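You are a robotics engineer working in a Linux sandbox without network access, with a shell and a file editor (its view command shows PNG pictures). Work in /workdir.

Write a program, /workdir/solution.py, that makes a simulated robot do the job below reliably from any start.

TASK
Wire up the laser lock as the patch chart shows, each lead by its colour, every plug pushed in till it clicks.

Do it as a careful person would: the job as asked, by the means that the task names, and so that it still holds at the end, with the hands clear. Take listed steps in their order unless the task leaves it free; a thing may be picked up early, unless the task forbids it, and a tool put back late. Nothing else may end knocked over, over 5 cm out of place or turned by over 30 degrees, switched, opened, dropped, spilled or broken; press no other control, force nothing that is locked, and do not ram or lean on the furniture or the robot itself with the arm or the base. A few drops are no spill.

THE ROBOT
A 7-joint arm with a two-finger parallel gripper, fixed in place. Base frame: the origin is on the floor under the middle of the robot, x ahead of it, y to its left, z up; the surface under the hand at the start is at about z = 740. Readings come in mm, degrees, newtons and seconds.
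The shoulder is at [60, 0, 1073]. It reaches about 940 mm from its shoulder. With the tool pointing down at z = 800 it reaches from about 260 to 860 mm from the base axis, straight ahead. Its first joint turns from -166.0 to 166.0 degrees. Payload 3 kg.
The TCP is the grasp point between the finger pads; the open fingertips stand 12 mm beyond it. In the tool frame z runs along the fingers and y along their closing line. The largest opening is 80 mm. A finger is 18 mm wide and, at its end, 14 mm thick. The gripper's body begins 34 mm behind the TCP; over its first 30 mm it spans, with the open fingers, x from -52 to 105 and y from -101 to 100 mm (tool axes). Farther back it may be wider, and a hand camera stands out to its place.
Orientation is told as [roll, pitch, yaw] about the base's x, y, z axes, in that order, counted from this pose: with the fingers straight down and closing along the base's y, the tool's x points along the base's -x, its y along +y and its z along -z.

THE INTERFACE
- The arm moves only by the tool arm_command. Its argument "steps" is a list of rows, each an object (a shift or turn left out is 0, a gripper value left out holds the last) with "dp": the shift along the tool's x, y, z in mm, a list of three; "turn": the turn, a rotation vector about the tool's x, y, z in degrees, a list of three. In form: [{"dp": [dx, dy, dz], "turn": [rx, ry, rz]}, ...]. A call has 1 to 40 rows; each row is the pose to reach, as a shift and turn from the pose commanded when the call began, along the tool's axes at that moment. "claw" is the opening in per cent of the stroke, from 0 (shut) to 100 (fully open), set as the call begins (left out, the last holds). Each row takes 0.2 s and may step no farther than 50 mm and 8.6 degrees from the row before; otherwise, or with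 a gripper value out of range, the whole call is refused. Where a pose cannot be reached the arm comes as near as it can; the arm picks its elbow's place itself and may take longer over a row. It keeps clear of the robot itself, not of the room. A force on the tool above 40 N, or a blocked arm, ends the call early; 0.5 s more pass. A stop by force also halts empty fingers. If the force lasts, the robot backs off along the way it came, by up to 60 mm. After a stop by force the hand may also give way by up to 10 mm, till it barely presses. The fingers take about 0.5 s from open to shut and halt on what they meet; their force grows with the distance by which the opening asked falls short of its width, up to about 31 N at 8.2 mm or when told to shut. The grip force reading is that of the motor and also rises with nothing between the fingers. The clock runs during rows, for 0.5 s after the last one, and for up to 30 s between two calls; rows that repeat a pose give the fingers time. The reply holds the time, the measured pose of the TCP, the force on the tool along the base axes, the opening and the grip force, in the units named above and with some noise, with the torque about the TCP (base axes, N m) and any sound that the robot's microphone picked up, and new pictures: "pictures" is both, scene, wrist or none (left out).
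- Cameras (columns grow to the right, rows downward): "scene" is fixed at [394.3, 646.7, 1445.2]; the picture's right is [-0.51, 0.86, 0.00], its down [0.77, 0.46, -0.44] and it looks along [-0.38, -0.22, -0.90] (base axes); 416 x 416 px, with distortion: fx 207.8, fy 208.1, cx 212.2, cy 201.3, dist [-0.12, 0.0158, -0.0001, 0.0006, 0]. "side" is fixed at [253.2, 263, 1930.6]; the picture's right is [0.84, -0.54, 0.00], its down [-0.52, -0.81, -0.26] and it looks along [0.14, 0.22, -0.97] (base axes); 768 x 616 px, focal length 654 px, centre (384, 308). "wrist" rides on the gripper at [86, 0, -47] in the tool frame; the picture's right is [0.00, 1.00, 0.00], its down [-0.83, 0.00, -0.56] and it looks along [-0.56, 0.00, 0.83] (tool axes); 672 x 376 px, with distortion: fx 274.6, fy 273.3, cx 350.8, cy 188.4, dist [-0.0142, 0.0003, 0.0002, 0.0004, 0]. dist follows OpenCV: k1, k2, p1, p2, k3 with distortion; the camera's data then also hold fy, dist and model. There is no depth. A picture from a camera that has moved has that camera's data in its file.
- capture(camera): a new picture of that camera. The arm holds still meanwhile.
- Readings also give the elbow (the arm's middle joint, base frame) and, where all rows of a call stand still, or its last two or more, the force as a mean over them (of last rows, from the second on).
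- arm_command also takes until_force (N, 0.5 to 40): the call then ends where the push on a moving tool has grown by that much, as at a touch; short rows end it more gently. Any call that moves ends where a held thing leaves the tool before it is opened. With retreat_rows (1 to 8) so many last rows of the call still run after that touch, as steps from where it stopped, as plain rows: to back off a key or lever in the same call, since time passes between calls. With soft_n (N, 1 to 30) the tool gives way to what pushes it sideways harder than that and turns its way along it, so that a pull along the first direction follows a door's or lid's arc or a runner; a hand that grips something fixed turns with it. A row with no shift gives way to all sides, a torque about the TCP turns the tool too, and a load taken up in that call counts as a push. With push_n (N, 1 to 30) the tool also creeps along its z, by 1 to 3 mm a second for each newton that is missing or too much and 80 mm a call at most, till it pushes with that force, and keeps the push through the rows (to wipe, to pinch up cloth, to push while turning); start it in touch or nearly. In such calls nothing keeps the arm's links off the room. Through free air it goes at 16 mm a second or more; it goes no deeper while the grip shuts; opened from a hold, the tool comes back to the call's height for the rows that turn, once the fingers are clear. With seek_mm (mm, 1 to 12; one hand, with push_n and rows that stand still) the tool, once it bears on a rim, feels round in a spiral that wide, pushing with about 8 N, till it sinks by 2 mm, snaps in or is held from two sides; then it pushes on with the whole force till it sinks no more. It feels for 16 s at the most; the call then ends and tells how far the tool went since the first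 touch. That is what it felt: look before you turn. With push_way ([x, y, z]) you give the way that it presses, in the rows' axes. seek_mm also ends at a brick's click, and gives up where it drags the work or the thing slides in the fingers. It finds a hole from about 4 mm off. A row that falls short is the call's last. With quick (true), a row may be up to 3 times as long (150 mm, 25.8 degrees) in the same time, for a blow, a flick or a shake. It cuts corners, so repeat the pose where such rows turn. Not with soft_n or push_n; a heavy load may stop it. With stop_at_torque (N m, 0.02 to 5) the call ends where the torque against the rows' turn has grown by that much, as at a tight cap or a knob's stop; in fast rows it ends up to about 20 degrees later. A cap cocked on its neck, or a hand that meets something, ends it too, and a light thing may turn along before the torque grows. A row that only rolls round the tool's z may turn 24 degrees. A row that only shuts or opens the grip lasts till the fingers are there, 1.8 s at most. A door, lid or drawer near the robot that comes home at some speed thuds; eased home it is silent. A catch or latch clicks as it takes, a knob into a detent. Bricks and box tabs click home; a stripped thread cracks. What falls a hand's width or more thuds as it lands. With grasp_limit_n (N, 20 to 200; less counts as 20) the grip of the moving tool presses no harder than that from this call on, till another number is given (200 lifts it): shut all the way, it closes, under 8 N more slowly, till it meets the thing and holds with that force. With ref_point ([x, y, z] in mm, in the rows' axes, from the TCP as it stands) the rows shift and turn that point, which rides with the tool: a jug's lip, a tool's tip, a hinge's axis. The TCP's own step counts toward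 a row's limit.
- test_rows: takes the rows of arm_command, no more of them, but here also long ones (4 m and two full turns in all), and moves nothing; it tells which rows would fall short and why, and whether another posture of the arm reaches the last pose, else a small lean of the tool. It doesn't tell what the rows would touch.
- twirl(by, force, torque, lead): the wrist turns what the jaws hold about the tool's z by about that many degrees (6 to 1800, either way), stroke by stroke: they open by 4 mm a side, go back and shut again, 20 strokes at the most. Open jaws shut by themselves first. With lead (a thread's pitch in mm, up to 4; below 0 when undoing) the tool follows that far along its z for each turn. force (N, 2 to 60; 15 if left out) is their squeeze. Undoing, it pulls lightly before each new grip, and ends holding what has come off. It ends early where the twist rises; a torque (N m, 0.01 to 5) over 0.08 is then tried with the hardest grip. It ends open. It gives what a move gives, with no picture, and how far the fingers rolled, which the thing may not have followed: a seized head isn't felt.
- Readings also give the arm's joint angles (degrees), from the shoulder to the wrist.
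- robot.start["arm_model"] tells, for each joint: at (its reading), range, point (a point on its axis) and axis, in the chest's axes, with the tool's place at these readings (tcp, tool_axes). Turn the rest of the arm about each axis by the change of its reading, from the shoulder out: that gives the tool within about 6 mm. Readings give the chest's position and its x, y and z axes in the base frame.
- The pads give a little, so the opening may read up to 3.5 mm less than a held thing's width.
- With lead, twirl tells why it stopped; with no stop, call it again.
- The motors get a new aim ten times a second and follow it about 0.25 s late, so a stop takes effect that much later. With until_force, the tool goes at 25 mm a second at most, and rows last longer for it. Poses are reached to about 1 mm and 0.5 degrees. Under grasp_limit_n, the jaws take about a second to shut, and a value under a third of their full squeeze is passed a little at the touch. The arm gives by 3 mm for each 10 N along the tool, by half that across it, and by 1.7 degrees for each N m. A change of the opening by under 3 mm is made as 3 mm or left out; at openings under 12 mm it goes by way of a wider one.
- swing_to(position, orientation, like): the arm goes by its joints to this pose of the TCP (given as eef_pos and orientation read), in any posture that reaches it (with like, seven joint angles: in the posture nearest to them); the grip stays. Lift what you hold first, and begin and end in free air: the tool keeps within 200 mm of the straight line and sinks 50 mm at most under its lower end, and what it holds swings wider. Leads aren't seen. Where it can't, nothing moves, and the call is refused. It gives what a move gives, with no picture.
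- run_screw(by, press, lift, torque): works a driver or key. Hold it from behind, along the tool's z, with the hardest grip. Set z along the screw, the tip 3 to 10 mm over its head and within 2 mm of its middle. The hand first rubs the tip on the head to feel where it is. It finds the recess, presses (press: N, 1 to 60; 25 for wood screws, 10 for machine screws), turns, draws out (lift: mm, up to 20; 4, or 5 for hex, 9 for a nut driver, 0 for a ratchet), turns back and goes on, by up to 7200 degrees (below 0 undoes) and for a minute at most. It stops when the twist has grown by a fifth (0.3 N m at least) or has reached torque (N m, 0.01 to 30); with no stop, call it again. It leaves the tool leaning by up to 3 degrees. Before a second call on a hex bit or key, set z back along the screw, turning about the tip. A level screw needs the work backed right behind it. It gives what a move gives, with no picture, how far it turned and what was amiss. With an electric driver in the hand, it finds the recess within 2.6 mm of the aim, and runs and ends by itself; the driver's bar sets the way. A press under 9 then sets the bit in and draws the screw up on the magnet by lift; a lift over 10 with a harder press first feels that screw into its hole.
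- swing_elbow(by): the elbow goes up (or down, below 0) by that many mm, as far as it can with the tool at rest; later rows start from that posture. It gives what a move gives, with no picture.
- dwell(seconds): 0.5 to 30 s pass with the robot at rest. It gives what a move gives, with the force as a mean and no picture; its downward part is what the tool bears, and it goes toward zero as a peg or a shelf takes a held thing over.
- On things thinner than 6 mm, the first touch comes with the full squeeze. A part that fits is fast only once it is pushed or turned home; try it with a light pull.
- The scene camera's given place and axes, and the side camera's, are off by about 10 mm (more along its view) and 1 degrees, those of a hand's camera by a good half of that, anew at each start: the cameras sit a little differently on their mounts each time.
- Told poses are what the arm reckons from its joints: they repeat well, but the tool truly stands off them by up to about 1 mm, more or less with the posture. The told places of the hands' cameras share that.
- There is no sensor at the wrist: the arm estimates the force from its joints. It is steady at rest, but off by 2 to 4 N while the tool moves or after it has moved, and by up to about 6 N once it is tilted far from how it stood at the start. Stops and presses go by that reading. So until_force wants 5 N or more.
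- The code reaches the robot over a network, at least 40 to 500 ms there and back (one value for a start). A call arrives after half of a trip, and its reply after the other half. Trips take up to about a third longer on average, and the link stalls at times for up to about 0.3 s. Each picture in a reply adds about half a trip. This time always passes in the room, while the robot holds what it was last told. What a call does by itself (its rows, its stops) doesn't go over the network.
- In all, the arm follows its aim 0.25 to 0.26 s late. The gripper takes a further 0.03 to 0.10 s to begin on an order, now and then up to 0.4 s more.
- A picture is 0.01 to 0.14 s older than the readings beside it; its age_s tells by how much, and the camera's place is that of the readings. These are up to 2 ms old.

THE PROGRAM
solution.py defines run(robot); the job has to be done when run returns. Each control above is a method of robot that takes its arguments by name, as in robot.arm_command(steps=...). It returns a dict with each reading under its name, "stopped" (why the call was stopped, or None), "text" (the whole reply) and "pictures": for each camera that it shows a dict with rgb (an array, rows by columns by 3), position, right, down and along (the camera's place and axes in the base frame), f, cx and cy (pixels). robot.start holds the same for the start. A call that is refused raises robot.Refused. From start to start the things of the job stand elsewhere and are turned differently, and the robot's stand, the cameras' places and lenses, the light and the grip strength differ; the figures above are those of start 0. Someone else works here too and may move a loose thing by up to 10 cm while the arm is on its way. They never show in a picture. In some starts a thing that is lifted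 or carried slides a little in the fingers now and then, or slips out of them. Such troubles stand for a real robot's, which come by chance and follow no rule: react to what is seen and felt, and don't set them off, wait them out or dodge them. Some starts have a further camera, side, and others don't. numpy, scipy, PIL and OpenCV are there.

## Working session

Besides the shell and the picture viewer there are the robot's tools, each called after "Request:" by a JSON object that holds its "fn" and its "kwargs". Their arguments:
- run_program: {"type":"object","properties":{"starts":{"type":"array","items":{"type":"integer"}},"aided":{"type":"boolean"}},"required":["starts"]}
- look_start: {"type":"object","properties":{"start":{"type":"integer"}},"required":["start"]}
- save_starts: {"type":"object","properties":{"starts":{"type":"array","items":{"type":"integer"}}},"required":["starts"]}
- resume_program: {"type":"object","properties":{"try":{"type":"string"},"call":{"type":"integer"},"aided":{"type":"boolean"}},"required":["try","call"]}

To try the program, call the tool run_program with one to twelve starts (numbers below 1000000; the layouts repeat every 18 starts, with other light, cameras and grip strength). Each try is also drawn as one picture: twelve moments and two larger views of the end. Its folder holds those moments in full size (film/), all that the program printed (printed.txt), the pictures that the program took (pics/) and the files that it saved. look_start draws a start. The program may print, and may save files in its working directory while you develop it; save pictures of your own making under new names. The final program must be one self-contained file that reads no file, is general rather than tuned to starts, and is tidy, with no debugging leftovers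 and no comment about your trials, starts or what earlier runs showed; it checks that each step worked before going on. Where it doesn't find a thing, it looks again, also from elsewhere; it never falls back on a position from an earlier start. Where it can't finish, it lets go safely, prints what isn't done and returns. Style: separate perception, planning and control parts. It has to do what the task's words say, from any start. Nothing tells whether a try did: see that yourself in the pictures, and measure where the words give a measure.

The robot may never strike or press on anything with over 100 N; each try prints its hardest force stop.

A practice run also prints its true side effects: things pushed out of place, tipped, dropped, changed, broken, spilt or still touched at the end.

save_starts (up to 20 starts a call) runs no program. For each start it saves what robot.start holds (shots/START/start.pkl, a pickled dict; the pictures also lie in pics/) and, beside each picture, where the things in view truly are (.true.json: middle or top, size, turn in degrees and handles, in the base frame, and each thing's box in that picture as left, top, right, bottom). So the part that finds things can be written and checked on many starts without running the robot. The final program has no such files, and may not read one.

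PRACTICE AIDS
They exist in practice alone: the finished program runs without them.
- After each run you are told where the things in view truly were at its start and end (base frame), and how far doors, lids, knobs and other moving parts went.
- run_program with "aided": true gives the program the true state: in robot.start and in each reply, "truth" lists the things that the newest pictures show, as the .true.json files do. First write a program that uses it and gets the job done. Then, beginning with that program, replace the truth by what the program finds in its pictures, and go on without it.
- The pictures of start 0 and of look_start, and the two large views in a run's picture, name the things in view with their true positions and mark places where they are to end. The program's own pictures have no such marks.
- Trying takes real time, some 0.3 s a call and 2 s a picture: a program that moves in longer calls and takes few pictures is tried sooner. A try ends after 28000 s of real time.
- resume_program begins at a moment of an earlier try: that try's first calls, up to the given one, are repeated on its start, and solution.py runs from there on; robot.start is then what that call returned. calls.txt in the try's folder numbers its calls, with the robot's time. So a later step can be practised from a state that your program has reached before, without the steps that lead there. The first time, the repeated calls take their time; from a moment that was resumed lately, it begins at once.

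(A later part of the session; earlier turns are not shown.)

```bash
cd /workdir && wc -l src/*.py && cat src/00_head.py src/40_plan.py
```

```text
  127 src/00_head.py
  212 src/10_camera.py
  223 src/20_plugs.py
  173 src/30_kin.py
  357 src/40_plan.py
  123 src/50_arm.py
  367 src/60_job.py
 1582 total
"""Wire up the laser lock: eight coloured leads into the sixteen sockets of two boxes.

Apart from the first search for the boxes, everything is reckoned in the bench frame:
u runs along the front panels from the first socket, v runs into the panels and h is the
height over the table, all in mm.  A hand pose is [u, v, h, yaw, tilt, roll]: yaw is the
heading of the hand (90 faces the panels) and tilt leans the fingers toward that heading.
"""
import re
from collections import namedtuple
from functools import lru_cache, partial
from itertools import islice, product

import cv2
import numpy as np
from scipy import fft
from scipy.optimize import least_squares
from scipy.spatial import KDTree
from scipy.spatial.transform import Rotation

# ======================================================================================
# The job and the shapes of its parts
# ======================================================================================

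SOCKETS = {                                     # name: place along the panels
    "DETECTOR OUT": 0, "DETECTOR MON": 40, "SCOPE X": 93, "SCOPE Y": 133,
    "MIXER SIG": 186, "MIXER MON": 226, "MIXER REF": 266, "MIXER ERR": 306,
    "CLOCK REF": 390, "CLOCK MOD": 430, "SERVO IN": 483, "SERVO FAST": 523,
    "SERVO SLOW": 563, "LASER MOD": 616, "LASER CUR": 656, "LASER PZT": 696}
CHART = {
    "red": ("DETECTOR OUT", "MIXER SIG"), "yellow": ("DETECTOR MON", "SCOPE X"),
    "green": ("MIXER MON", "SCOPE Y"), "white": ("CLOCK REF", "MIXER REF"),
    "blue": ("MIXER ERR", "SERVO IN"), "purple": ("CLOCK MOD", "LASER MOD"),
    "orange": ("SERVO FAST", "LASER CUR"), "black": ("SERVO SLOW", "LASER PZT")}
COLOURS = list(CHART)
PAIRS = {colour: [list(SOCKETS).index(name) for name in names] for colour, names in CHART.items()}
SOCKET_U = np.array(list(SOCKETS.values()), float)
SOCKET_H = 39.9
BOXES = np.array([[-36, -2, 0], [732, 134, 105]], float)    # corners of both boxes together
SHOULDER_H = 333                                # the robot's foot is about level with the table

# A plug's axis is measured from the line between its coloured body and its metal sleeve.
PLUG_R = 6.5
BOOT, BODY = (-24, -16, 2.5, 3.5), (-16, 0, PLUG_R, PLUG_R)     # from, to, radius, radius
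SLEEVE, PIN = (0, 12, 5.6, 5.6), (12, 22, 2.4, 2.4)
SEATED = 12.5                                   # that line's distance from the panel when home


# ======================================================================================
# Geometry
# ======================================================================================

UP = np.array([0.0, 0.0, 1.0])
FINGERS_DOWN = np.diag([-1.0, 1.0, -1.0])


def heading(yaw, pitch=0.0):
    """Unit vector with this yaw and pitch in degrees."""
    a, b = np.radians([yaw, pitch])
    return np.array([np.cos(a) * np.cos(b), np.sin(a) * np.cos(b), np.sin(b)])


def bearing(vector):
    return np.degrees(np.arctan2(vector[1], vector[0]))


def near_angle(angle, reference):
    """The same angle, within half a turn of the reference."""
    return reference + (angle - reference + 180) % 360 - 180


def hand_axes(pose):
    """Tool axes (as columns) of one hand pose or of many."""
    angles = np.asarray(pose)[..., 3:] * [1, -1, 1]
    return Rotation.from_euler("ZYX", angles, degrees=True).as_matrix() @ FINGERS_DOWN


def hand_pose(position, axes, yaw=90.0):
    """The pose with these tool axes whose yaw is nearest to the given one."""
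    z, y, x = Rotation.from_matrix(axes @ FINGERS_DOWN).as_euler("ZYX", degrees=True)
    return np.array([*position, near_angle(z, yaw), -y, x])


def shifted(pose, by):
    return np.r_[pose[:3] + by, pose[3:]]


def at_height(pose, h):
    return np.r_[pose[:2], h, pose[3:]]


def spread(corners, step=40.0, turn=7.0, ramp=1):
    """Poses along a polyline at most a step and a turn apart, easing in and out over `ramp` of them."""
    corners = np.asarray(corners, float)
    legs = np.diff(corners, axis=0)
    cost = np.maximum(np.linalg.norm(legs[:, :3], axis=1) / step, np.linalg.norm(legs[:, 3:], axis=1) / turn)
    marks = np.r_[0, np.cumsum(cost + 1e-6)]
    n = int(np.ceil(marks[-1])) + ramp - 1
    speed = np.minimum(np.minimum(np.arange(n) + 1, n - np.arange(n)), ramp)
    done = np.cumsum(speed) / speed.sum() * marks[-1]
    return np.stack([np.interp(done, marks, column) for column in corners.T], axis=1)


def box_distance(points, box):
    """Signed distance from points to an upright box given by two corners."""
    out = np.maximum(box[0] - points, points - box[1])
    return np.linalg.norm(np.maximum(out, 0), axis=-1) + np.minimum(out.max(axis=-1), 0)


def orthonormal(matrix):
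    u, _, vt = np.linalg.svd(matrix)
    return u @ vt


class Frame:
    """A level frame, placed in the robot's base frame."""

    def __init__(self, origin=(0, 0, 0), yaw=0.0):
        self.origin, self.yaw = np.array(origin, float), yaw
        self.axes = Rotation.from_euler("z", yaw, degrees=True).as_matrix()

    def local(self, points):
        return (np.asarray(points) - self.origin) @ self.axes

    def base(self, points):
        return np.asarray(points) @ self.axes.T + self.origin


# ======================================================================================
# Planning: grasps, carries and rakes
# ======================================================================================

# The hand holds a plug leaning forward, so that its body clears the boxes when the plug goes in,
# and with the very tips of its fingers, so that they can pass over cords that lie beside the plug.
GRIP_TILT, GRIP_BACK, GRIP_RISE = 21.0, 10.5, 10.4      # the TCP lies behind and over the plug's origin
GRIP_OPENING = 21.0
HANG_H = 410.0                                          # at this height the far plug hangs free
MIN_EASE = 5.0
RAKE_SCATTER = grid([-40, -22], [20, 0], [0, 11], 5, 5).reshape(-1, 2)  # where a plug ends, about its aim
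LAY_SCATTER = grid([-30, -56], [15, 0], [0, 12], 5, 8).reshape(-1, 2)

# A carry without a socket takes its plug backward and only lays the lead down in a better place.
Carry = namedtuple("Carry", "plug socket grasp path posture cost far_plug")
Rake = namedtuple("Rake", "plug opening start stroke posture cost roomy")


def fingertip_drop(tilt):
    """How far the fingers' lowest edge lies under the TCP."""
    return 12 * np.cos(np.radians(tilt)) + 9 * np.sin(np.radians(tilt))


def grip_pose(at, yaw, pitch=0.0):
    """The hand's pose when it holds a plug that lies so."""
    position = at - GRIP_BACK * heading(yaw, pitch) + GRIP_RISE * heading(yaw, pitch + 90)
    return np.array([*position, yaw, GRIP_TILT + pitch, 0])


def socket_pose(socket, lean, roll, short=0.0, rise=0.0):
    """The hand's pose, rolled about the plug, when that is `short` mm from home and held `rise` mm low."""
    pose = grip_pose(np.array([0, -SEATED - short, 0.6 + rise]), 90.0) + [0, 0, 0, 0, lean, 0]
    turn = Rotation.from_euler("y", roll, degrees=True).as_matrix()
    return hand_pose(socket + turn @ pose[:3], turn @ hand_axes(pose))


def hover_poses(grasp):
    """Two poses over a grasp from which the hand camera sees the plug well."""
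    return [at_height(shifted(grasp, -20 * heading(grasp[3])), 140), at_height(grasp, 58)]


def colour_of(socket):
    return next(colour for colour, pair in PAIRS.items() if socket in pair)


def other_socket(socket):
    return sum(PAIRS[colour_of(socket)]) - socket


def under_loop(points, colour, margin=35):
    """Whether the loop that a lead makes between its sockets comes to lie over these points."""
    low, high = sorted(SOCKET_U[PAIRS[colour]])
    return (np.abs(points[..., 0] - (low + high) / 2) < (high - low) / 2 + margin) \
        & (points[..., 1] > 0.28 * (high - low) - 182 - margin / 3)


class Planner:
    """Chooses the next move from the plugs and cords that lie on the table and the sockets that are filled."""

    def __init__(self, kinematics, sockets):
        self.kinematics, self.sockets = kinematics, sockets
        leans, self.rolls = zip(*map(self._attitude, sockets))
        self.leans = {colour: max(leans[socket] for socket in pair) for colour, pair in PAIRS.items()}
        self.plugs, self.cords, self.filled = [], {}, set()
        self.setbacks = []                      # what was tried, on which colour, and where
        self.barred = []                        # a path's first pose, and a pose that the arm can't reach from there

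    # ---- what is known

    def note_setback(self, what, plug):
        self.setbacks.append((what, plug.colour, plug.at))

    def _setbacks(self, what, plug, within=30):
        return sum(kind == what and colour == plug.colour and np.linalg.norm(at - plug.at) < within
                   for kind, colour, at in self.setbacks)

    def filled_of(self, colour):
        return [socket for socket in PAIRS[colour] if socket in self.filled]

    def _covered(self, points, margin=35):
        """Whether any of these points lies under a finished lead."""
        return any(under_loop(points, colour, margin).any() for colour in COLOURS if len(self.filled_of(colour)) == 2)

    def _to_other_cords(self, points, colour):
        return np.min([tree.query(points[..., :2])[0] for other, tree in self.cords.items() if other != colour], axis=0)

    def _obstacles(self, plug, filled):
        """All other plugs as balls, with the first stretch of cord of those that are in."""
        balls = [plug_balls(other.at, other.yaw, other.pitch) for other in self.plugs
                 if other.colour != plug.colour or np.linalg.norm(other.at - plug.at) > 25]
        for socket in self.sockets[sorted(filled)]:
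            balls += [plug_balls(seated_plug(socket), 90), [[*(socket - [0, 42, 1]), 2]]]
        return np.vstack(balls + [np.zeros((0, 4))])

    def _crowding(self, spot, colour, scatter=LAY_SCATTER):
        """How much a plug that is aimed at this spot stands to be hemmed in or to reach the table's edge."""
        spots = spot[:2] + scatter
        others = np.array([other.at[:2] for other in self.plugs if other.colour != colour] + [[np.inf, 0]])
        by_plug = np.linalg.norm((spots[:, None] - others) / [55, 32], axis=2).min(axis=1) < 1
        return np.mean(6 * by_plug + 3 * (self._to_other_cords(spots, colour) < 14)
                       + 8 * (spots[:, 1] < -242) + 5 * (spots[:, 1] > -125))

    # ---- poses and paths

    def _attitude(self, socket):
        """The least further tilt, and roll toward the shoulder, with which the arm reaches a socket."""
        attitudes = np.array([[0, 0], [2, 3], [4, 6], [6, 8], [7, 10]]) * [1, np.sign(self.kinematics.shoulder[0] - socket[0])]
        eases = [self.kinematics.best_posture([socket_pose(socket, *attitude, short) for short in (40, -8)])[1]
                 for attitude in attitudes]
        return attitudes[np.argmax(np.minimum(eases, 12))]

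    def at_socket(self, socket, short=0.0, rise=0.0):
        return socket_pose(self.sockets[socket], self.leans[colour_of(socket)], self.rolls[socket], short, rise)

    def entry_path(self, socket):
        """From over the cords in front of a socket to just before it."""
        before = self.at_socket(socket, 18)
        return [shifted(before, [0, -22, 38]), shifted(before, [0, -3, 14]), before]

    def grasp(self, plug, filled=None, backward=False):
        """The pose that takes this plug without touching anything else, or None."""
        balls = self._obstacles(plug, self.filled if filled is None else filled)
        body = plug.at - np.outer([0, 8, 16], heading(plug.yaw))
        lowest = 4.5 if self._to_other_cords(body, plug.colour).min() < 14 else 1.5
        if backward:
            plug = plug._replace(at=plug.at - 14.5 * heading(plug.yaw, plug.pitch), yaw=plug.yaw + 180, pitch=-plug.pitch)
        for twist in (0, -6, 6, -12, 12):
            pose = grip_pose(plug.at, self.kinematics.wrist_yaw(plug.yaw, plug.at), plug.pitch)
            pose[3:5] += twist, self.leans[plug.colour]
            pose[2] = max(pose[2], fingertip_drop(pose[4]) + lowest)
            if room_to_boxes(pose[None, :3], hand_axes([pose]), GRIP_OPENING) > 4 and all(
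                    room_to_balls(shifted(pose, rise * UP), GRIP_OPENING, balls) > 0.5 for rise in (0, 15, 30)):
                return pose
        return None

    def _feasible(self, start, path, opening=13, room=2.5):
        """The posture for coming down to a start and going on along a path, and a cost for its lack of ease."""
        poses = spread([start, *path], 20)
        barred = any(np.linalg.norm(first[:3] - start[:3]) < 20 and (np.abs(poses - pose) < 35).all(axis=1).any()
                     for first, pose in self.barred)
        if barred or room_to_boxes(poses[:, :3], hand_axes(poses), opening) < room:
            return None, np.inf
        posture, ease = self.kinematics.best_posture([*hover_poses(start), start, *path])
        return (posture, max(0, 15 - ease) / 8) if ease > MIN_EASE else (None, np.inf)

    def _lifting(self, grasp, onward=-100):
        """Raise a lead till it hangs, going `onward` along the hand's heading, and end where the arm moves easily."""
        spot = grasp[:2] + onward * heading(grasp[3])[:2]
        out = np.array([spot[0], np.clip(spot[1], -205, -170)]) - self.kinematics.shoulder[:2]
        out *= np.clip(np.linalg.norm(out), 400, 660) / np.linalg.norm(out)
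        return [shifted(grasp, 25 * UP), np.array([*(self.kinematics.shoulder[:2] + out), HANG_H, grasp[3], 6, 0])]

    @staticmethod
    def _laying(landing, end, yaw):
        """Set a hanging lead's far plug down at the landing and draw the lead out toward an end pose."""
        line = np.r_[end[:2] - landing[:2], 0]
        length = np.linalg.norm(line)
        return [np.array([*(landing + line * min(1, along / length))[:2], h, yaw + turned * (end[3] - yaw), tilt, 0])
                for along, h, turned, tilt in ((53, HANG_H, 0, 6), (53, 355, 0, 6), (110, 335, 0, 6), (180, 300, 0, 6),
                                               (255, 250, 0, 8), (300, 190, 0.3, 10), (length, 135, 0.85, 15))]

    def second_path(self, grasp, socket):
        """An arch over the plug that is in, which keeps the cord off the table till its loop is set down."""
        fixed, target = self.sockets[other_socket(socket)], self.sockets[socket]
        out = grasp[:2] - fixed[:2]
        top = 50 + np.sqrt(np.clip(225 ** 2 - (target[0] - fixed[0]) ** 2, 0, 170 ** 2))
        return [shifted(grasp, 25 * UP),
                np.array([fixed[0] + 0.72 * out[0], min(0.8 * out[1], -135), 150, grasp[3], 12, 0]),
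                np.array([fixed[0] + 0.3 * out[0], -130, 230, (grasp[3] + 90) / 2, 8, 0]),
                np.array([target[0], -120, top, 90, 10, 0]),
                np.array([target[0], -105, 115, 90, 15, 0]), *self.entry_path(socket)]

    # ---- carries

    def _landings(self, colour):
        """Ways to lay a lead out from one of its sockets: cost, socket, landing and far plug, cheapest first."""
        ways = []
        for socket, side, lane in product(PAIRS[colour], (-1, 1), (160, 175, 190, 205)):
            landing = self.sockets[socket] * [1, 0, 0] + [side * np.sqrt(350 ** 2 - lane ** 2), -lane, 0]
            spot = landing + [-side * 30, 15, PLUG_R]
            if -195 < landing[0] < 880:
                far = Plug(colour, spot, self.kinematics.wrist_yaw(90 - side * 105, spot), 0.0, 1.0)
                grasps = [grip_pose(spot + [0, -10, 0], far.yaw), grip_pose(spot + [-side * 20, -35, 0], far.yaw - side * 15)]
                costs = [self._feasible(grasp, self.second_path(grasp, other_socket(socket)))[1] for grasp in grasps]
                crossed = side * (other_socket(socket) - socket) < 0
                cost = min(costs[0], 8) + min(costs[1], 2) + self._crowding(spot, colour) + 1.2 * crossed
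                ways.append((cost + abs(lane - 182) / 80 + 2 * self._setbacks("landing", far), socket, landing, far))
        return sorted(ways, key=lambda way: way[0])

    def first_carry(self, plug, grasp):
        """The best way to put a loose lead's plug in, with the far plug left easy to take, or None."""
        trapped = self._covered(self.cords[plug.colour].data, 0)      # then the lead is drawn out rather than peeled up
        best = None
        for cost, socket, landing, far in self._landings(plug.colour):
            entry = self.entry_path(socket)
            laying = self._laying(landing, entry[0], near_angle(bearing(entry[0][:2] - landing[:2]), 90))
            for extra, onward in ((0, 40), (1, -100)) if trapped else ((0, -100),):
                if best is None or cost + extra < best.cost:
                    path = self._lifting(grasp, onward) + laying + entry
                    posture, strain = self._feasible(grasp, path)
                    if posture is not None and (best is None or cost + extra + strain < best.cost):
                        best = Carry(plug, socket, grasp, path, posture, cost + extra + strain, far)
        return best

    def second_carry(self, plug):
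        """The way to put a half-plugged lead's loose plug in, or None."""
        socket, = set(PAIRS[plug.colour]) - self.filled
        grasp = self.grasp(plug)
        if grasp is None or self._setbacks("grasp", plug) > 1:
            return None
        path = self.second_path(grasp, socket)
        posture, cost = self._feasible(grasp, path)
        return None if posture is None else Carry(plug, socket, grasp, path, posture, cost, None)

    # ---- moves that make a lead easier to take

    def lay_downs(self, plug, grasp, backward=False):
        """Ways to lay a lead out in the open, cheapest first.

        They leave the held plug easy to take, or the other one if it is held backward.
        """
        ways = []
        for u, lane, onward in product(range(-130, 830, 70), (150, 170, 190), (1,) if backward else (-1, 1)):
            far, near = np.array([[u, -lane, PLUG_R], [u + 320 * onward, -lane - 10, PLUG_R]])
            if -160 < near[0] < 850:
                costs = [self._crowding(far, plug.colour), self._crowding(near, plug.colour, RAKE_SCATTER)]
                ways.append((np.dot(costs, [1, 0.3] if backward else [0.3, 1]), far, near, onward))
        for cost, far, near, onward in sorted(ways, key=lambda way: way[0])[:30]:
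            yaw = 180.0 if backward else 90.0 - 90 * onward
            end = grip_pose(near + 4 * UP, yaw) + [0, 0, 0, 0, self.leans[plug.colour], 0]
            path = self._lifting(grasp, 100 if backward else -100) + self._laying(far - [30 * onward, 0, 0], end, yaw)
            path.append(shifted(end, 15 * UP))
            posture, strain = self._feasible(grasp, path + [end])
            again = grip_pose(far, 190) if backward else end
            if posture is not None and self._feasible(again, self._lifting(again))[0] is not None:
                yield Carry(plug, None, grasp, path, posture, cost + strain, Plug(plug.colour, far, 90.0 + 90 * onward, 0.0, 1.0))

    def turn_about(self, plug):
        """For a plug that can only be taken backward: lay its lead out so that its other plug is easy to take."""
        grasp = self.grasp(plug, backward=True)
        if grasp is None or self._setbacks("grasp", plug) > 1 or self._setbacks("turn", plug, np.inf) > 2 \
                or self._feasible(grasp, self._lifting(grasp, 100))[0] is None:
            return None
        carry = next(self.lay_downs(plug, grasp, backward=True), None)
        return carry and carry._replace(cost=3 + carry.cost + 5 * self._covered(plug.at))

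    def _hooks(self, plug):
        """Ways to set a fingertip down between the panel and a plug, cheapest first: cost, opening and pose."""
        balls = self._obstacles(plug, self.filled)
        along = heading(plug.yaw)
        across = heading(near_angle(2 * (plug.yaw + 90), 180) / 2)      # square to the plug, toward the panel
        ways = sorted((abs(turn) / 60 + (opening > 0) * 0.5 + (tilt - 20) / 20 + cost, turn, tilt, opening, edge, front, gap)
                      for turn in (0, -10, 10, -20, 20, -35, 35, -50, 50, -70, 70, -90, 90) for tilt in (20, 26, 30)
                      for opening, edge in ((0, (-14, 14)), (78, (39, 53)), (78, (-53, -39)))
                      for cost, front, gap in ((0, -17, 6), (0.4, -17, 4), (1, -17, 2), (1, 0, 9), (2, 10, 9)))
        for cost, turn, tilt, opening, edge, front, gap in ways:
            pose = np.array([0, 0, 0, bearing(across) + turn, tilt, 0])
            tip = np.array([[x, y, 12] for x in (-9, 9) for y in edge]) @ hand_axes(pose).T
            pose[:3] = plug.at + (front - (tip @ along).max()) * along + (gap - (tip @ across).min()) * across
            pose[2] = fingertip_drop(tilt) + 3
            if (pose[3] > self.kinematics.azimuth(pose) - 100 and room_to_boxes(pose[None, :3], hand_axes([pose]), opening) > 0
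                    and all(room_to_balls(shifted(pose, rise * UP), opening, balls) > 0 for rise in (0, 15, 30))):
                yield cost, opening, pose

    def _strokes(self, plug):
        """Shifts that bring a plug into the open, cheapest first, with their costs."""
        others = np.array([other.at for other in self.plugs if other.colour != plug.colour]).reshape(-1, 3)
        strokes = []
        for lane, slant in product((135, 160, 185, 205), (-0.3, 0, 0.3)):
            shift = (lane + plug.at[1]) * np.array([slant, -1, 0])
            swept = plug.at - 20 * heading(plug.yaw) + np.linspace(0.1, 1, 12)[:, None] * shift
            if shift[1] < -30 and -200 < plug.at[0] + shift[0] < 880 and not self._covered(swept, 25):
                hit = np.exp(-np.sum(((others[:, None] - swept)[..., :2] / [45, 20]) ** 2, axis=2)).max(axis=1).sum()
                ploughed = np.mean(self._to_other_cords(swept, plug.colour) < 8)
                strokes.append((2 * hit + 4 * ploughed + self._crowding(plug.at + shift, plug.colour, RAKE_SCATTER) + abs(slant)
                                + abs(lane - 175) / 50, shift))
        checked = []
        for cost, shift in sorted(strokes, key=lambda stroke: stroke[0])[:5]:
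            spot = plug.at + shift
            grasp = grip_pose(spot, self.kinematics.wrist_yaw(bearing(heading(plug.yaw) - [0, 0.5, 0]), spot))
            checked.append((cost + min(4, self._feasible(grasp, self._lifting(grasp))[1]), shift))
        return sorted(checked, key=lambda stroke: stroke[0])

    def rake(self, plug):
        """The best stroke that draws a plug away from the panel into the open, or None."""
        if abs(heading(plug.yaw)[0]) < 0.45 or self._setbacks("rake", plug) > 2 or self._setbacks("rake", plug, np.inf) > 5:
            return None
        strokes = self._strokes(plug)[:2]
        for cost, opening, start in islice(self._hooks(plug), 30 if strokes else 0):
            level = np.r_[start[:2], fingertip_drop(15) + 3, start[3], 15, 0]
            for stroke_cost, shift in strokes:
                stroke = [shifted(level, shift * min(1, 45 / -shift[1])), shifted(level, shift)]
                posture, strain = self._feasible(start, stroke + [at_height(stroke[1], 100)], opening, -0.5)
                if posture is not None:
                    return Rake(plug, opening, start, stroke, posture,
                                cost + stroke_cost + strain + 2 * self._setbacks("rake", plug), cost < 1.3)
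        return None

    # ---- the order of the leads

    def _takeable(self, colour):
        """The plugs of a loose lead that the hand can take and lift, with their grasps."""
        grasps = [(plug, self.grasp(plug)) for plug in self.plugs if plug.colour == colour and self._setbacks("grasp", plug) < 2]
        return [(plug, grasp) for plug, grasp in grasps
                if grasp is not None and self._feasible(grasp, self._lifting(grasp))[0] is not None]

    def _rakes(self, colour):
        rakes = [self.rake(plug) for plug in self.plugs if plug.colour == colour]
        return [rake for rake in rakes if rake is not None]

    def _helper(self, colour, rakes):
        """The cheapest move that makes a lead easier to take, or None."""
        turns = [self.turn_about(plug) for plug in self.plugs if plug.colour == colour]
        return min(rakes + [turn for turn in turns if turn is not None], key=lambda move: move.cost, default=None)

    def next_move(self):
        """The next move with the loose leads: a Carry, a Rake or None.

        The leads are taken from the table's edge inward, which clears the ground for the far plugs,
        except that none may be shut in under the loop of an earlier one.
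        """
        loose = [colour for colour in COLOURS if not self.filled_of(colour) and any(p.colour == colour for p in self.plugs)]
        ends = {colour: [plug for plug in self.plugs if plug.colour == colour] for colour in loose}
        takeable, rakes = {colour: self._takeable(colour) for colour in loose}, lru_cache(self._rakes)
        helper = lru_cache(lambda colour: self._helper(colour, rakes(colour)))

        def shut_in(colour, by):
            """Whether a loop would cover a plug of a lead and leave it no other that is easy to get at."""
            def free(plug):
                return not self._covered(plug.at) and not under_loop(plug.at - 10 * heading(plug.yaw), by, 45)
            return (any(under_loop(plug.at - 10 * heading(plug.yaw), by, 45) and not self._covered(plug.at, 10)
                        for plug in ends[colour])
                    and not any(free(plug) and self.grasp(plug, self.filled | set(PAIRS[by])) is not None
                                for plug, _ in takeable[colour])
                    and not any(free(rake.plug) and rake.roomy for rake in rakes(colour)))

        victims = {by: [colour for colour in loose if colour != by and shut_in(colour, by)] for by in loose}
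        order = sorted((np.mean([plug.at[1] + 230 for plug in ends[colour]]) / 20
                        + sum(12 if takeable[victim] else 4 for victim in victims[colour]), colour) for colour in loose)
        best, least = None, np.inf
        for rank, colour in order:
            if rank > least:
                break
            carries = [self.first_carry(plug, grasp) for plug, grasp in takeable[colour]]
            options = [(carry.cost + 2 * self._setbacks("grasp", carry.plug) + 3 * (1 - carry.plug.quality)
                        + 8 * self._covered(carry.plug.at), carry) for carry in carries if carry is not None]
            if all(self._covered(carry.plug.at) for _, carry in options) and helper(colour) is not None:
                options.append((4 + helper(colour).cost, helper(colour)))
            for cost, move in options:
                if rank + cost < least:
                    best, least = move, rank + cost
        if isinstance(best, Carry) and best.socket is not None:
            rescues = [helper(colour) for colour in victims[best.plug.colour]]
            return min((move for move in rescues if move is not None), key=lambda move: move.cost, default=best)
        return best
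```

```bash
cd /workdir && cat src/60_job.py
```

```text
# ======================================================================================
# Control: the job
# ======================================================================================

class Job:
    """Looks, plans and acts, one plug at a time, till every socket is filled."""

    ROUNDS = 70

    def __init__(self, robot):
        self.robot, self.arm = robot, Arm(robot)
        self.calibration = self.planner = None
        self.overviews = []                     # the table views of the last survey
        self.far_plugs = {}                     # where the loose plug of a half-plugged lead should lie
        self.unsure = set()                     # filled sockets whose plugs may have been tugged

    # ---- finding the boxes

    def find_bench(self):
        """Find the boxes roughly from afar, then measure the sockets with the hand camera."""
        table_z = self.robot.start["chest position"][2] - SHOULDER_H
        fixed = [name for name in self.robot.start["pictures"] if name != "wrist"]
        pictures = [self.robot.start["pictures"][name] for name in fixed]
        for azimuth, margin in ((None, 0.1), (45, 0.08), (0, 0.06), (90, 0.04), (-45, 0.02), (135, 0), (-90, 0)):
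            if azimuth is not None:
                self.arm.use_frame(Frame())
                pose = np.array([*(self.arm.kinematics.shoulder + 430 * heading(azimuth) + 150 * UP), azimuth, -5, 0])
                self.arm.swing(pose, self.arm.kinematics.best_posture([pose, pose])[0])
                pictures = [self.arm.picture()] + [self.robot.capture(camera=name)["pictures"][name] for name in fixed]
            guesses = guess_benches([View(picture, Frame()) for picture in pictures], table_z)
            sure = guesses and guesses[0][0] > max([0.3] + [score + margin for score, _ in guesses[1:]])
            if sure and self.calibrate(guesses[0][1]):
                self.planner = Planner(self.arm.kinematics, self.calibration.sockets)
                return
        raise Trouble("the sockets were not found")

    def pictures_from(self, poses):
        """Pictures from those of these poses that the arm can take."""
        for pose in poses:
            try:
                self.arm.travel(np.array(pose, float))
            except Trouble:
                continue
            yield self.arm.picture()

    def calibrate(self, frame):
        self.arm.use_frame(frame)
        pictures = list(self.pictures_from([u, -130, 180, 90, 0, 0] for u in (170, 500)))
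        self.calibration = match_socket_row(pictures, frame)
        if self.calibration is None:
            return False
        self.calibration.add(pictures)
        self.arm.use_frame(self.calibration.frame)
        for picture in self.pictures_from(socket_view_poses()):
            self.calibration.add([picture])
        sound = self.calibration.finish()
        self.arm.use_frame(self.calibration.frame)
        return sound

    # ---- looking at the leads

    def table_view(self, picture):
        return TableView(self.calibration.view(picture), self.arm.pose, self.arm.width,
                         self.calibration.sockets[sorted(self.planner.filled)])

    def loose_colours(self):
        return [colour for colour in COLOURS if len(self.planner.filled_of(colour)) < 2]

    def survey(self, spots, height=290):
        """Look down on these spots of the table and note the plugs and cords there."""
        if self.arm.opening < 70:
            self.arm.move(self.arm.pose, opening=80)
        poses = [overhead_pose(self.arm.kinematics, np.array([*spot, 0.0]), height) for spot in spots]
        views = [self.table_view(picture) for picture in self.pictures_from(pose for pose in poses if pose is not None)]
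        self.overviews = views
        self.planner.plugs = distinct([plug for view in views for colour in self.loose_colours()
                                       for plug in find_plugs(view, colour)])
        self.planner.cords = {colour: KDTree(np.vstack([view.cord(colour) for view in views] + [np.zeros((0, 2))]))
                              for colour in COLOURS}

    def survey_table(self, again):
        """Look over the whole table; when looking again, from other places."""
        places = (-20, 340, 700) if not again else np.array([-90, 170, 440, 720]) + (again * 37) % 90
        places = sorted(places, reverse=bool(self.arm.pose[0] > 340))
        self.survey([(u, -105 - 25 * (again % 3)) for u in places])

    def find_again(self, plug):
        """From over a plug, find it and its neighbours anew; gives that view and the plug."""
        view = self.table_view(self.arm.picture())
        near = distinct([found for colour in self.loose_colours() for found in find_plugs(view, colour)])
        seen = [found for found in near if found.colour == plug.colour and np.linalg.norm(found.at - plug.at) < 25
                and abs(near_angle(found.yaw - plug.yaw, 0)) < 35]
        if not seen:
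            raise Trouble(f"the {plug.colour} plug is not where it was")
        self.planner.plugs = near + [old for old in self.planner.plugs if all(
            new.colour != old.colour or np.linalg.norm(new.at - old.at) > 25 for new in near)]
        return view, seen[0]

    # ---- handling plugs

    def grasp_for(self, plug, carry):
        grasp = self.planner.grasp(plug, backward=carry.socket is None)
        if grasp is None:
            raise Trouble(f"no room for the hand at the {plug.colour} plug")
        grasp[3] = near_angle(grasp[3], self.arm.pose[3])
        return grasp

    def reaches(self, start, *path):
        """Ask the arm whether it gets to a start and along a path from there, and remember where it doesn't."""
        short = self.arm.shortfall(start, *path)
        if short is not None:
            print("  barred", short.round())
            self.planner.barred.append((start, short))
        return short is None

    def pick(self, carry):
        """Take a plug from the table; gives how much lower than usual it sits in the fingers."""
        arm = self.arm
        self.planner.note_setback("grasp", carry.plug)
        arm.travel(hover_poses(carry.grasp)[0], carry.posture)
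        high, plug = self.find_again(carry.plug)
        grasp = self.grasp_for(plug, carry)
        if not self.reaches(grasp, *carry.path):
            self.planner.setbacks.pop()
            raise Trouble(f"the arm would not get through with the {plug.colour} plug")
        arm.move(at_height(grasp, 130), opening=GRIP_OPENING)
        if not arm.move(hover_poses(grasp)[1], rest=1, pictures="wrist"):
            raise Trouble("the hand met something on its way down")
        low = self.table_view(arm.reply["pictures"]["wrist"])
        unmoved = np.linalg.norm(plug.at - carry.plug.at) < 7
        over = sorted(self.overviews, key=lambda view: np.linalg.norm(view.view.eye - plug.at))[:int(unmoved)]
        plug = measure_plug([high, low] + over, plug)
        print("  measured", plug.colour, plug.at.round(1), round(plug.yaw), round(plug.pitch, 1), round(plug.quality, 2), unmoved)
        if plug.quality < 0.15:
            raise Trouble(f"the {plug.colour} plug has moved or is covered")
        if plug.at[2] < PLUG_R + 1.2 and abs(plug.pitch) < 4:
            plug = plug._replace(at=np.r_[plug.at[:2], PLUG_R], pitch=0.0)
        grasp = self.grasp_for(plug, carry)
        arm.move(shifted(grasp, 16 * UP), rest=1)
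        arm.move(grasp, step=3, until_force=10)
        if arm.pose[2] > grasp[2] + 1.5 or np.linalg.norm(arm.pose[:2] - grasp[:2]) > 3:
            raise Trouble(f"the fingers did not get down to the {plug.colour} plug")
        arm.grip(0)
        print("  gripped", arm.width, grasp[2].round(1), (arm.pose - grasp).round(1), arm.force.round(1))
        if not arm.holding or arm.width < 10.6:
            raise Trouble(f"the fingers did not close on the {plug.colour} plug alone")
        self.planner.setbacks.pop()
        return arm.pose[2] - grip_pose(plug.at, plug.yaw, plug.pitch)[2]

    def carry_along(self, *corners, slack=30.0, **options):
        arrived = self.arm.move(*corners, slack=slack, **options)
        if not self.arm.holding:
            raise Trouble("the plug slipped out of the fingers")
        if not arrived:
            raise Trouble("the arm did not get through with the plug")

    def push_in(self, socket, rise):
        """Push the held plug into a socket till it clicks, trying round about if it has shifted in the fingers."""
        arm = self.arm
        for aside, higher, beyond in ((0, 0, 7), (0, 2.2, 10), (0, 4.5, 10), (0, -2.2, 12), (2.5, 1, 12), (-2.5, 1, 12)):
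            before, near, home = (shifted(self.planner.at_socket(socket, short, 1.3 * rise + higher), [aside, 0, 0])
                                  for short in (16, 12, -beyond))
            self.carry_along(before, rest=1, slack=4, pictures="wrist")
            arm.move(near, home, step=2, until_force=24)
            print("  push", socket, higher + aside / 10 or 0, round(rise, 1), arm.reply.get("heard"), (arm.pose - self.planner.at_socket(socket, 0, rise))[:3].round(1), arm.force.round(1), arm.width)
            if arm.heard("snap"):
                return
            self.carry_along(shifted(before, [0, -5, 0]), step=8)
        raise Trouble(f"the plug did not click into {list(SOCKETS)[socket]}")

    def put_down(self, carry):
        """Lay a plug that is still in the hand back on the table, so that it can be taken anew."""
        arm = self.arm
        if arm.pose[2] < 100 and arm.pose[1] > -70:
            arm.move(shifted(arm.pose, [0, -20, 0]), shifted(arm.pose, [0, -50, 70]), step=15)
        if carry.far_plug is None:
            here = np.argmin([np.linalg.norm(pose[:3] - arm.pose[:3]) for pose in carry.path])
            arm.move(*carry.path[here::-1], step=25, slack=30)
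        else:
            ways = islice(self.planner.lay_downs(carry.plug, arm.pose), 6)
            path = next((way.path for way in ways if arm.shortfall(*way.path) is None), carry.path[1::-1])
            arm.move(*path[:3], step=25, ramp=6, rest=6, slack=30)
            arm.move(*path[2:] or path, step=18, slack=30)
        arm.move(at_height(arm.pose, 19), step=4, until_force=8)

    def let_go(self):
        """Open the fingers a little and take the hand straight up."""
        arm = self.arm
        arm.grip(max(GRIP_OPENING + 2, arm.width + 6) if arm.width < 70 else 80)
        back = np.array([0, -12 if arm.pose[1] > -60 else 0, 0])
        if arm.pose[2] < 150:
            arm.move(shifted(arm.pose, 22 * UP + back / 2), at_height(shifted(arm.pose, back), 150))

    def deliver(self, carry, rise):
        """Carry the held plug along its path and push it home, or set it down if it has no socket."""
        arm, colour = self.arm, carry.plug.colour
        try:
            if carry.far_plug is None:
                self.carry_along(*carry.path, step=25, ramp=2)
            else:
                self.carry_along(*carry.path[:2], step=22, ramp=6)
                self.carry_along(carry.path[2], step=30, ramp=6, rest=6)
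                self.carry_along(*carry.path[3:], step=18, ramp=2)
            if carry.socket is None:
                arm.move(shifted(arm.pose, -15 * UP), step=4, until_force=8)
            else:
                self.push_in(carry.socket, rise)
                self.planner.filled.add(carry.socket)
                self.far_plugs[colour] = carry.far_plug
                print(f"{colour} plug clicked into {list(SOCKETS)[carry.socket]}", arm.reply["time_s"])
        except Trouble:
            if arm.holding:
                self.put_down(carry)
            raise
        self.let_go()

    def take_seated(self, socket, posture=None):
        """Shut the fingers on the plug in a socket; tell whether there is one."""
        arm, home = self.arm, self.planner.at_socket(socket, 0, -0.6)
        over = shifted(home, [0, -6, 30])
        if posture is not None or abs(arm.pose[0] - home[0]) > 100 or abs(arm.pose[3] - 90) > 10:
            arm.travel(hover_poses(home)[0], posture)
        arm.move(at_height(over, 120), over, opening=GRIP_OPENING)
        if not arm.move(home, step=4, until_force=10):
            raise Trouble(f"the fingers came down on something at {list(SOCKETS)[socket]}")
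        arm.grip(0)
        if not arm.holding:
            self.planner.filled.discard(socket)
        return arm.holding

    def press_home(self, socket):
        """Make sure by feel that a socket holds its plug, all the way in."""
        if self.take_seated(socket):
            self.arm.move(self.planner.at_socket(socket, -8, -0.6), step=2, until_force=20)
        print("  pressed", socket, self.arm.width, self.arm.reply.get("heard"), (self.arm.pose - self.planner.at_socket(socket))[:3].round(1))
        self.unsure.discard(socket)
        self.let_go()

    def lay_anew(self, colour):
        """Pull a half-plugged lead out again and lay it so that its loose plug lands somewhere better."""
        arm, planner = self.arm, self.planner
        socket, = planner.filled_of(colour)
        if self.far_plugs.get(colour) is not None:
            planner.note_setback("landing", self.far_plugs[colour])
        drawn = planner.at_socket(socket, 22, -0.6)
        carry = planner.first_carry(Plug(colour, seated_plug(planner.sockets[socket]), 90.0, 0.0, 1.0), drawn)
        if carry is None:
            raise Trouble(f"no other way to lay the {colour} lead")
        if not self.take_seated(socket, carry.posture):
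            raise Trouble(f"the {colour} plug was not in its socket")
        if not self.reaches(drawn, *carry.path):
            raise Trouble(f"the arm would not get through with the {colour} plug")
        pops = arm.pops
        arm.move(drawn, step=2)
        arm.pops = pops
        print("  pulled", arm.reply.get("heard"), arm.width, arm.reply["stopped"])
        if arm.holding:
            planner.filled.discard(socket)
        else:
            arm.pops += 1
        self.deliver(carry, 0.0)

    def rake(self, rake):
        """Draw a plug away from the panel with a fingertip."""
        arm, planner = self.arm, self.planner
        planner.note_setback("rake", rake.plug)
        arm.travel(hover_poses(rake.start)[0], rake.posture)
        _, plug = self.find_again(rake.plug)
        rake = planner.rake(plug)
        if rake is None:
            raise Trouble(f"no room for a finger behind the {plug.colour} plug")
        if not self.reaches(rake.start, *rake.stroke):
            raise Trouble(f"the arm would not get behind the {plug.colour} plug")
        arm.move(at_height(rake.start, 130), opening=rake.opening)
        arm.move(shifted(rake.start, 16 * UP), step=25, rest=1)
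        arm.move(rake.start, step=3, until_force=8)
        print("  rake", plug.colour, plug.at.round(), round(plug.yaw), rake.opening, rake.start.round(), rake.stroke[1][:2].round(), (arm.pose - rake.start)[:3].round(1))
        stuck = max(0.0, arm.pose[2] - rake.start[2])
        arm.move(*[shifted(pose, stuck * UP) for pose in rake.stroke], step=5, turn=2, until_force=12)
        arm.move(shifted(arm.pose, [0, 6, 0]), shifted(arm.pose, [0, 14, 25]), at_height(arm.pose, 150))

    # ---- the whole

    def finish_lead(self, colour):
        """Put the second plug of a lead in."""
        far = self.far_plugs.get(colour)
        for again in range(0 if far is None else -1, 2):
            if again < 0:
                self.survey([(far.at[0], -150)])
            else:
                self.survey_table(again)
            loose = [plug for plug in self.planner.plugs if plug.colour == colour]
            if loose:
                break
        print("  far plug", None if far is None else far.at[:2].round(), [(p.at[:2].round(), round(p.yaw), round(p.quality, 2)) for p in loose])
        carry = self.planner.second_carry(loose[0]) if loose else None
        if carry is None:
            self.lay_anew(colour)
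        else:
            self.deliver(carry, self.pick(carry))

    def start_lead(self, again):
        """Put the first plug of a loose lead in, or make room for that."""
        self.survey_table(again)
        move = self.planner.next_move()
        note("plan", (self.planner.plugs, move, set(self.planner.filled)))
        if move is None:
            raise Trouble("no plug can be taken")
        if isinstance(move, Rake):
            self.rake(move)
            return
        if move.socket is None:
            self.planner.note_setback("turn", move.plug)
        self.deliver(move, self.pick(move))

    def inspect(self):
        """Look along the panels, and feel at every socket that ought to be filled but shows its hole."""
        if self.arm.opening < 70:
            self.arm.move(self.arm.pose, opening=80)
        places = sorted((60, 240, 440, 620), reverse=bool(self.arm.pose[0] > 340))
        pictures = self.pictures_from([u, -110, 170, 90, 0, 0] for u in places)
        holes = set().union(*map(self.calibration.open_sockets, pictures))
        print("  holes", sorted(holes), "missed", sorted(set(range(16)) - holes - self.planner.filled))
        for socket in sorted(holes & self.planner.filled):
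            self.press_home(socket)

    def step(self, again):
        """Do the next thing that is needed; tell whether all is done."""
        filled = self.planner.filled
        half = [colour for colour in COLOURS if len(self.planner.filled_of(colour)) == 1]
        if self.arm.pops:
            print("a plug was heard coming out")
            self.arm.pops, self.unsure = 0, set(filled)
            self.inspect()
        elif half:
            self.finish_lead(half[again % len(half)])
        elif len(filled) < len(SOCKETS):
            self.start_lead(again)
        elif self.unsure:
            for socket in sorted(self.unsure):
                self.press_home(socket)
        else:
            self.inspect()
            return len(filled) == len(SOCKETS)
        return False

    def wire(self):
        failures = 0
        for _ in range(self.ROUNDS):
            try:
                if failures > 7 or self.step(failures):
                    break
                failures = 0
            except Trouble as trouble:
                print(f"trying again: {trouble}", self.arm.reply["time_s"])
                failures += 1
                self.let_go()


def run(robot):
    job = Job(robot)
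    job.find_bench()
    c = job.calibration
    note('cal', (c.frame.origin, c.frame.yaw, c.mount, c.sockets))
    print('cal', c.frame.origin.round(1), np.percentile(np.abs(c._errors(c.values)[:-13]), [50, 95]).round(2))
    job.wire()
    print("filled", len(job.planner.filled))
```

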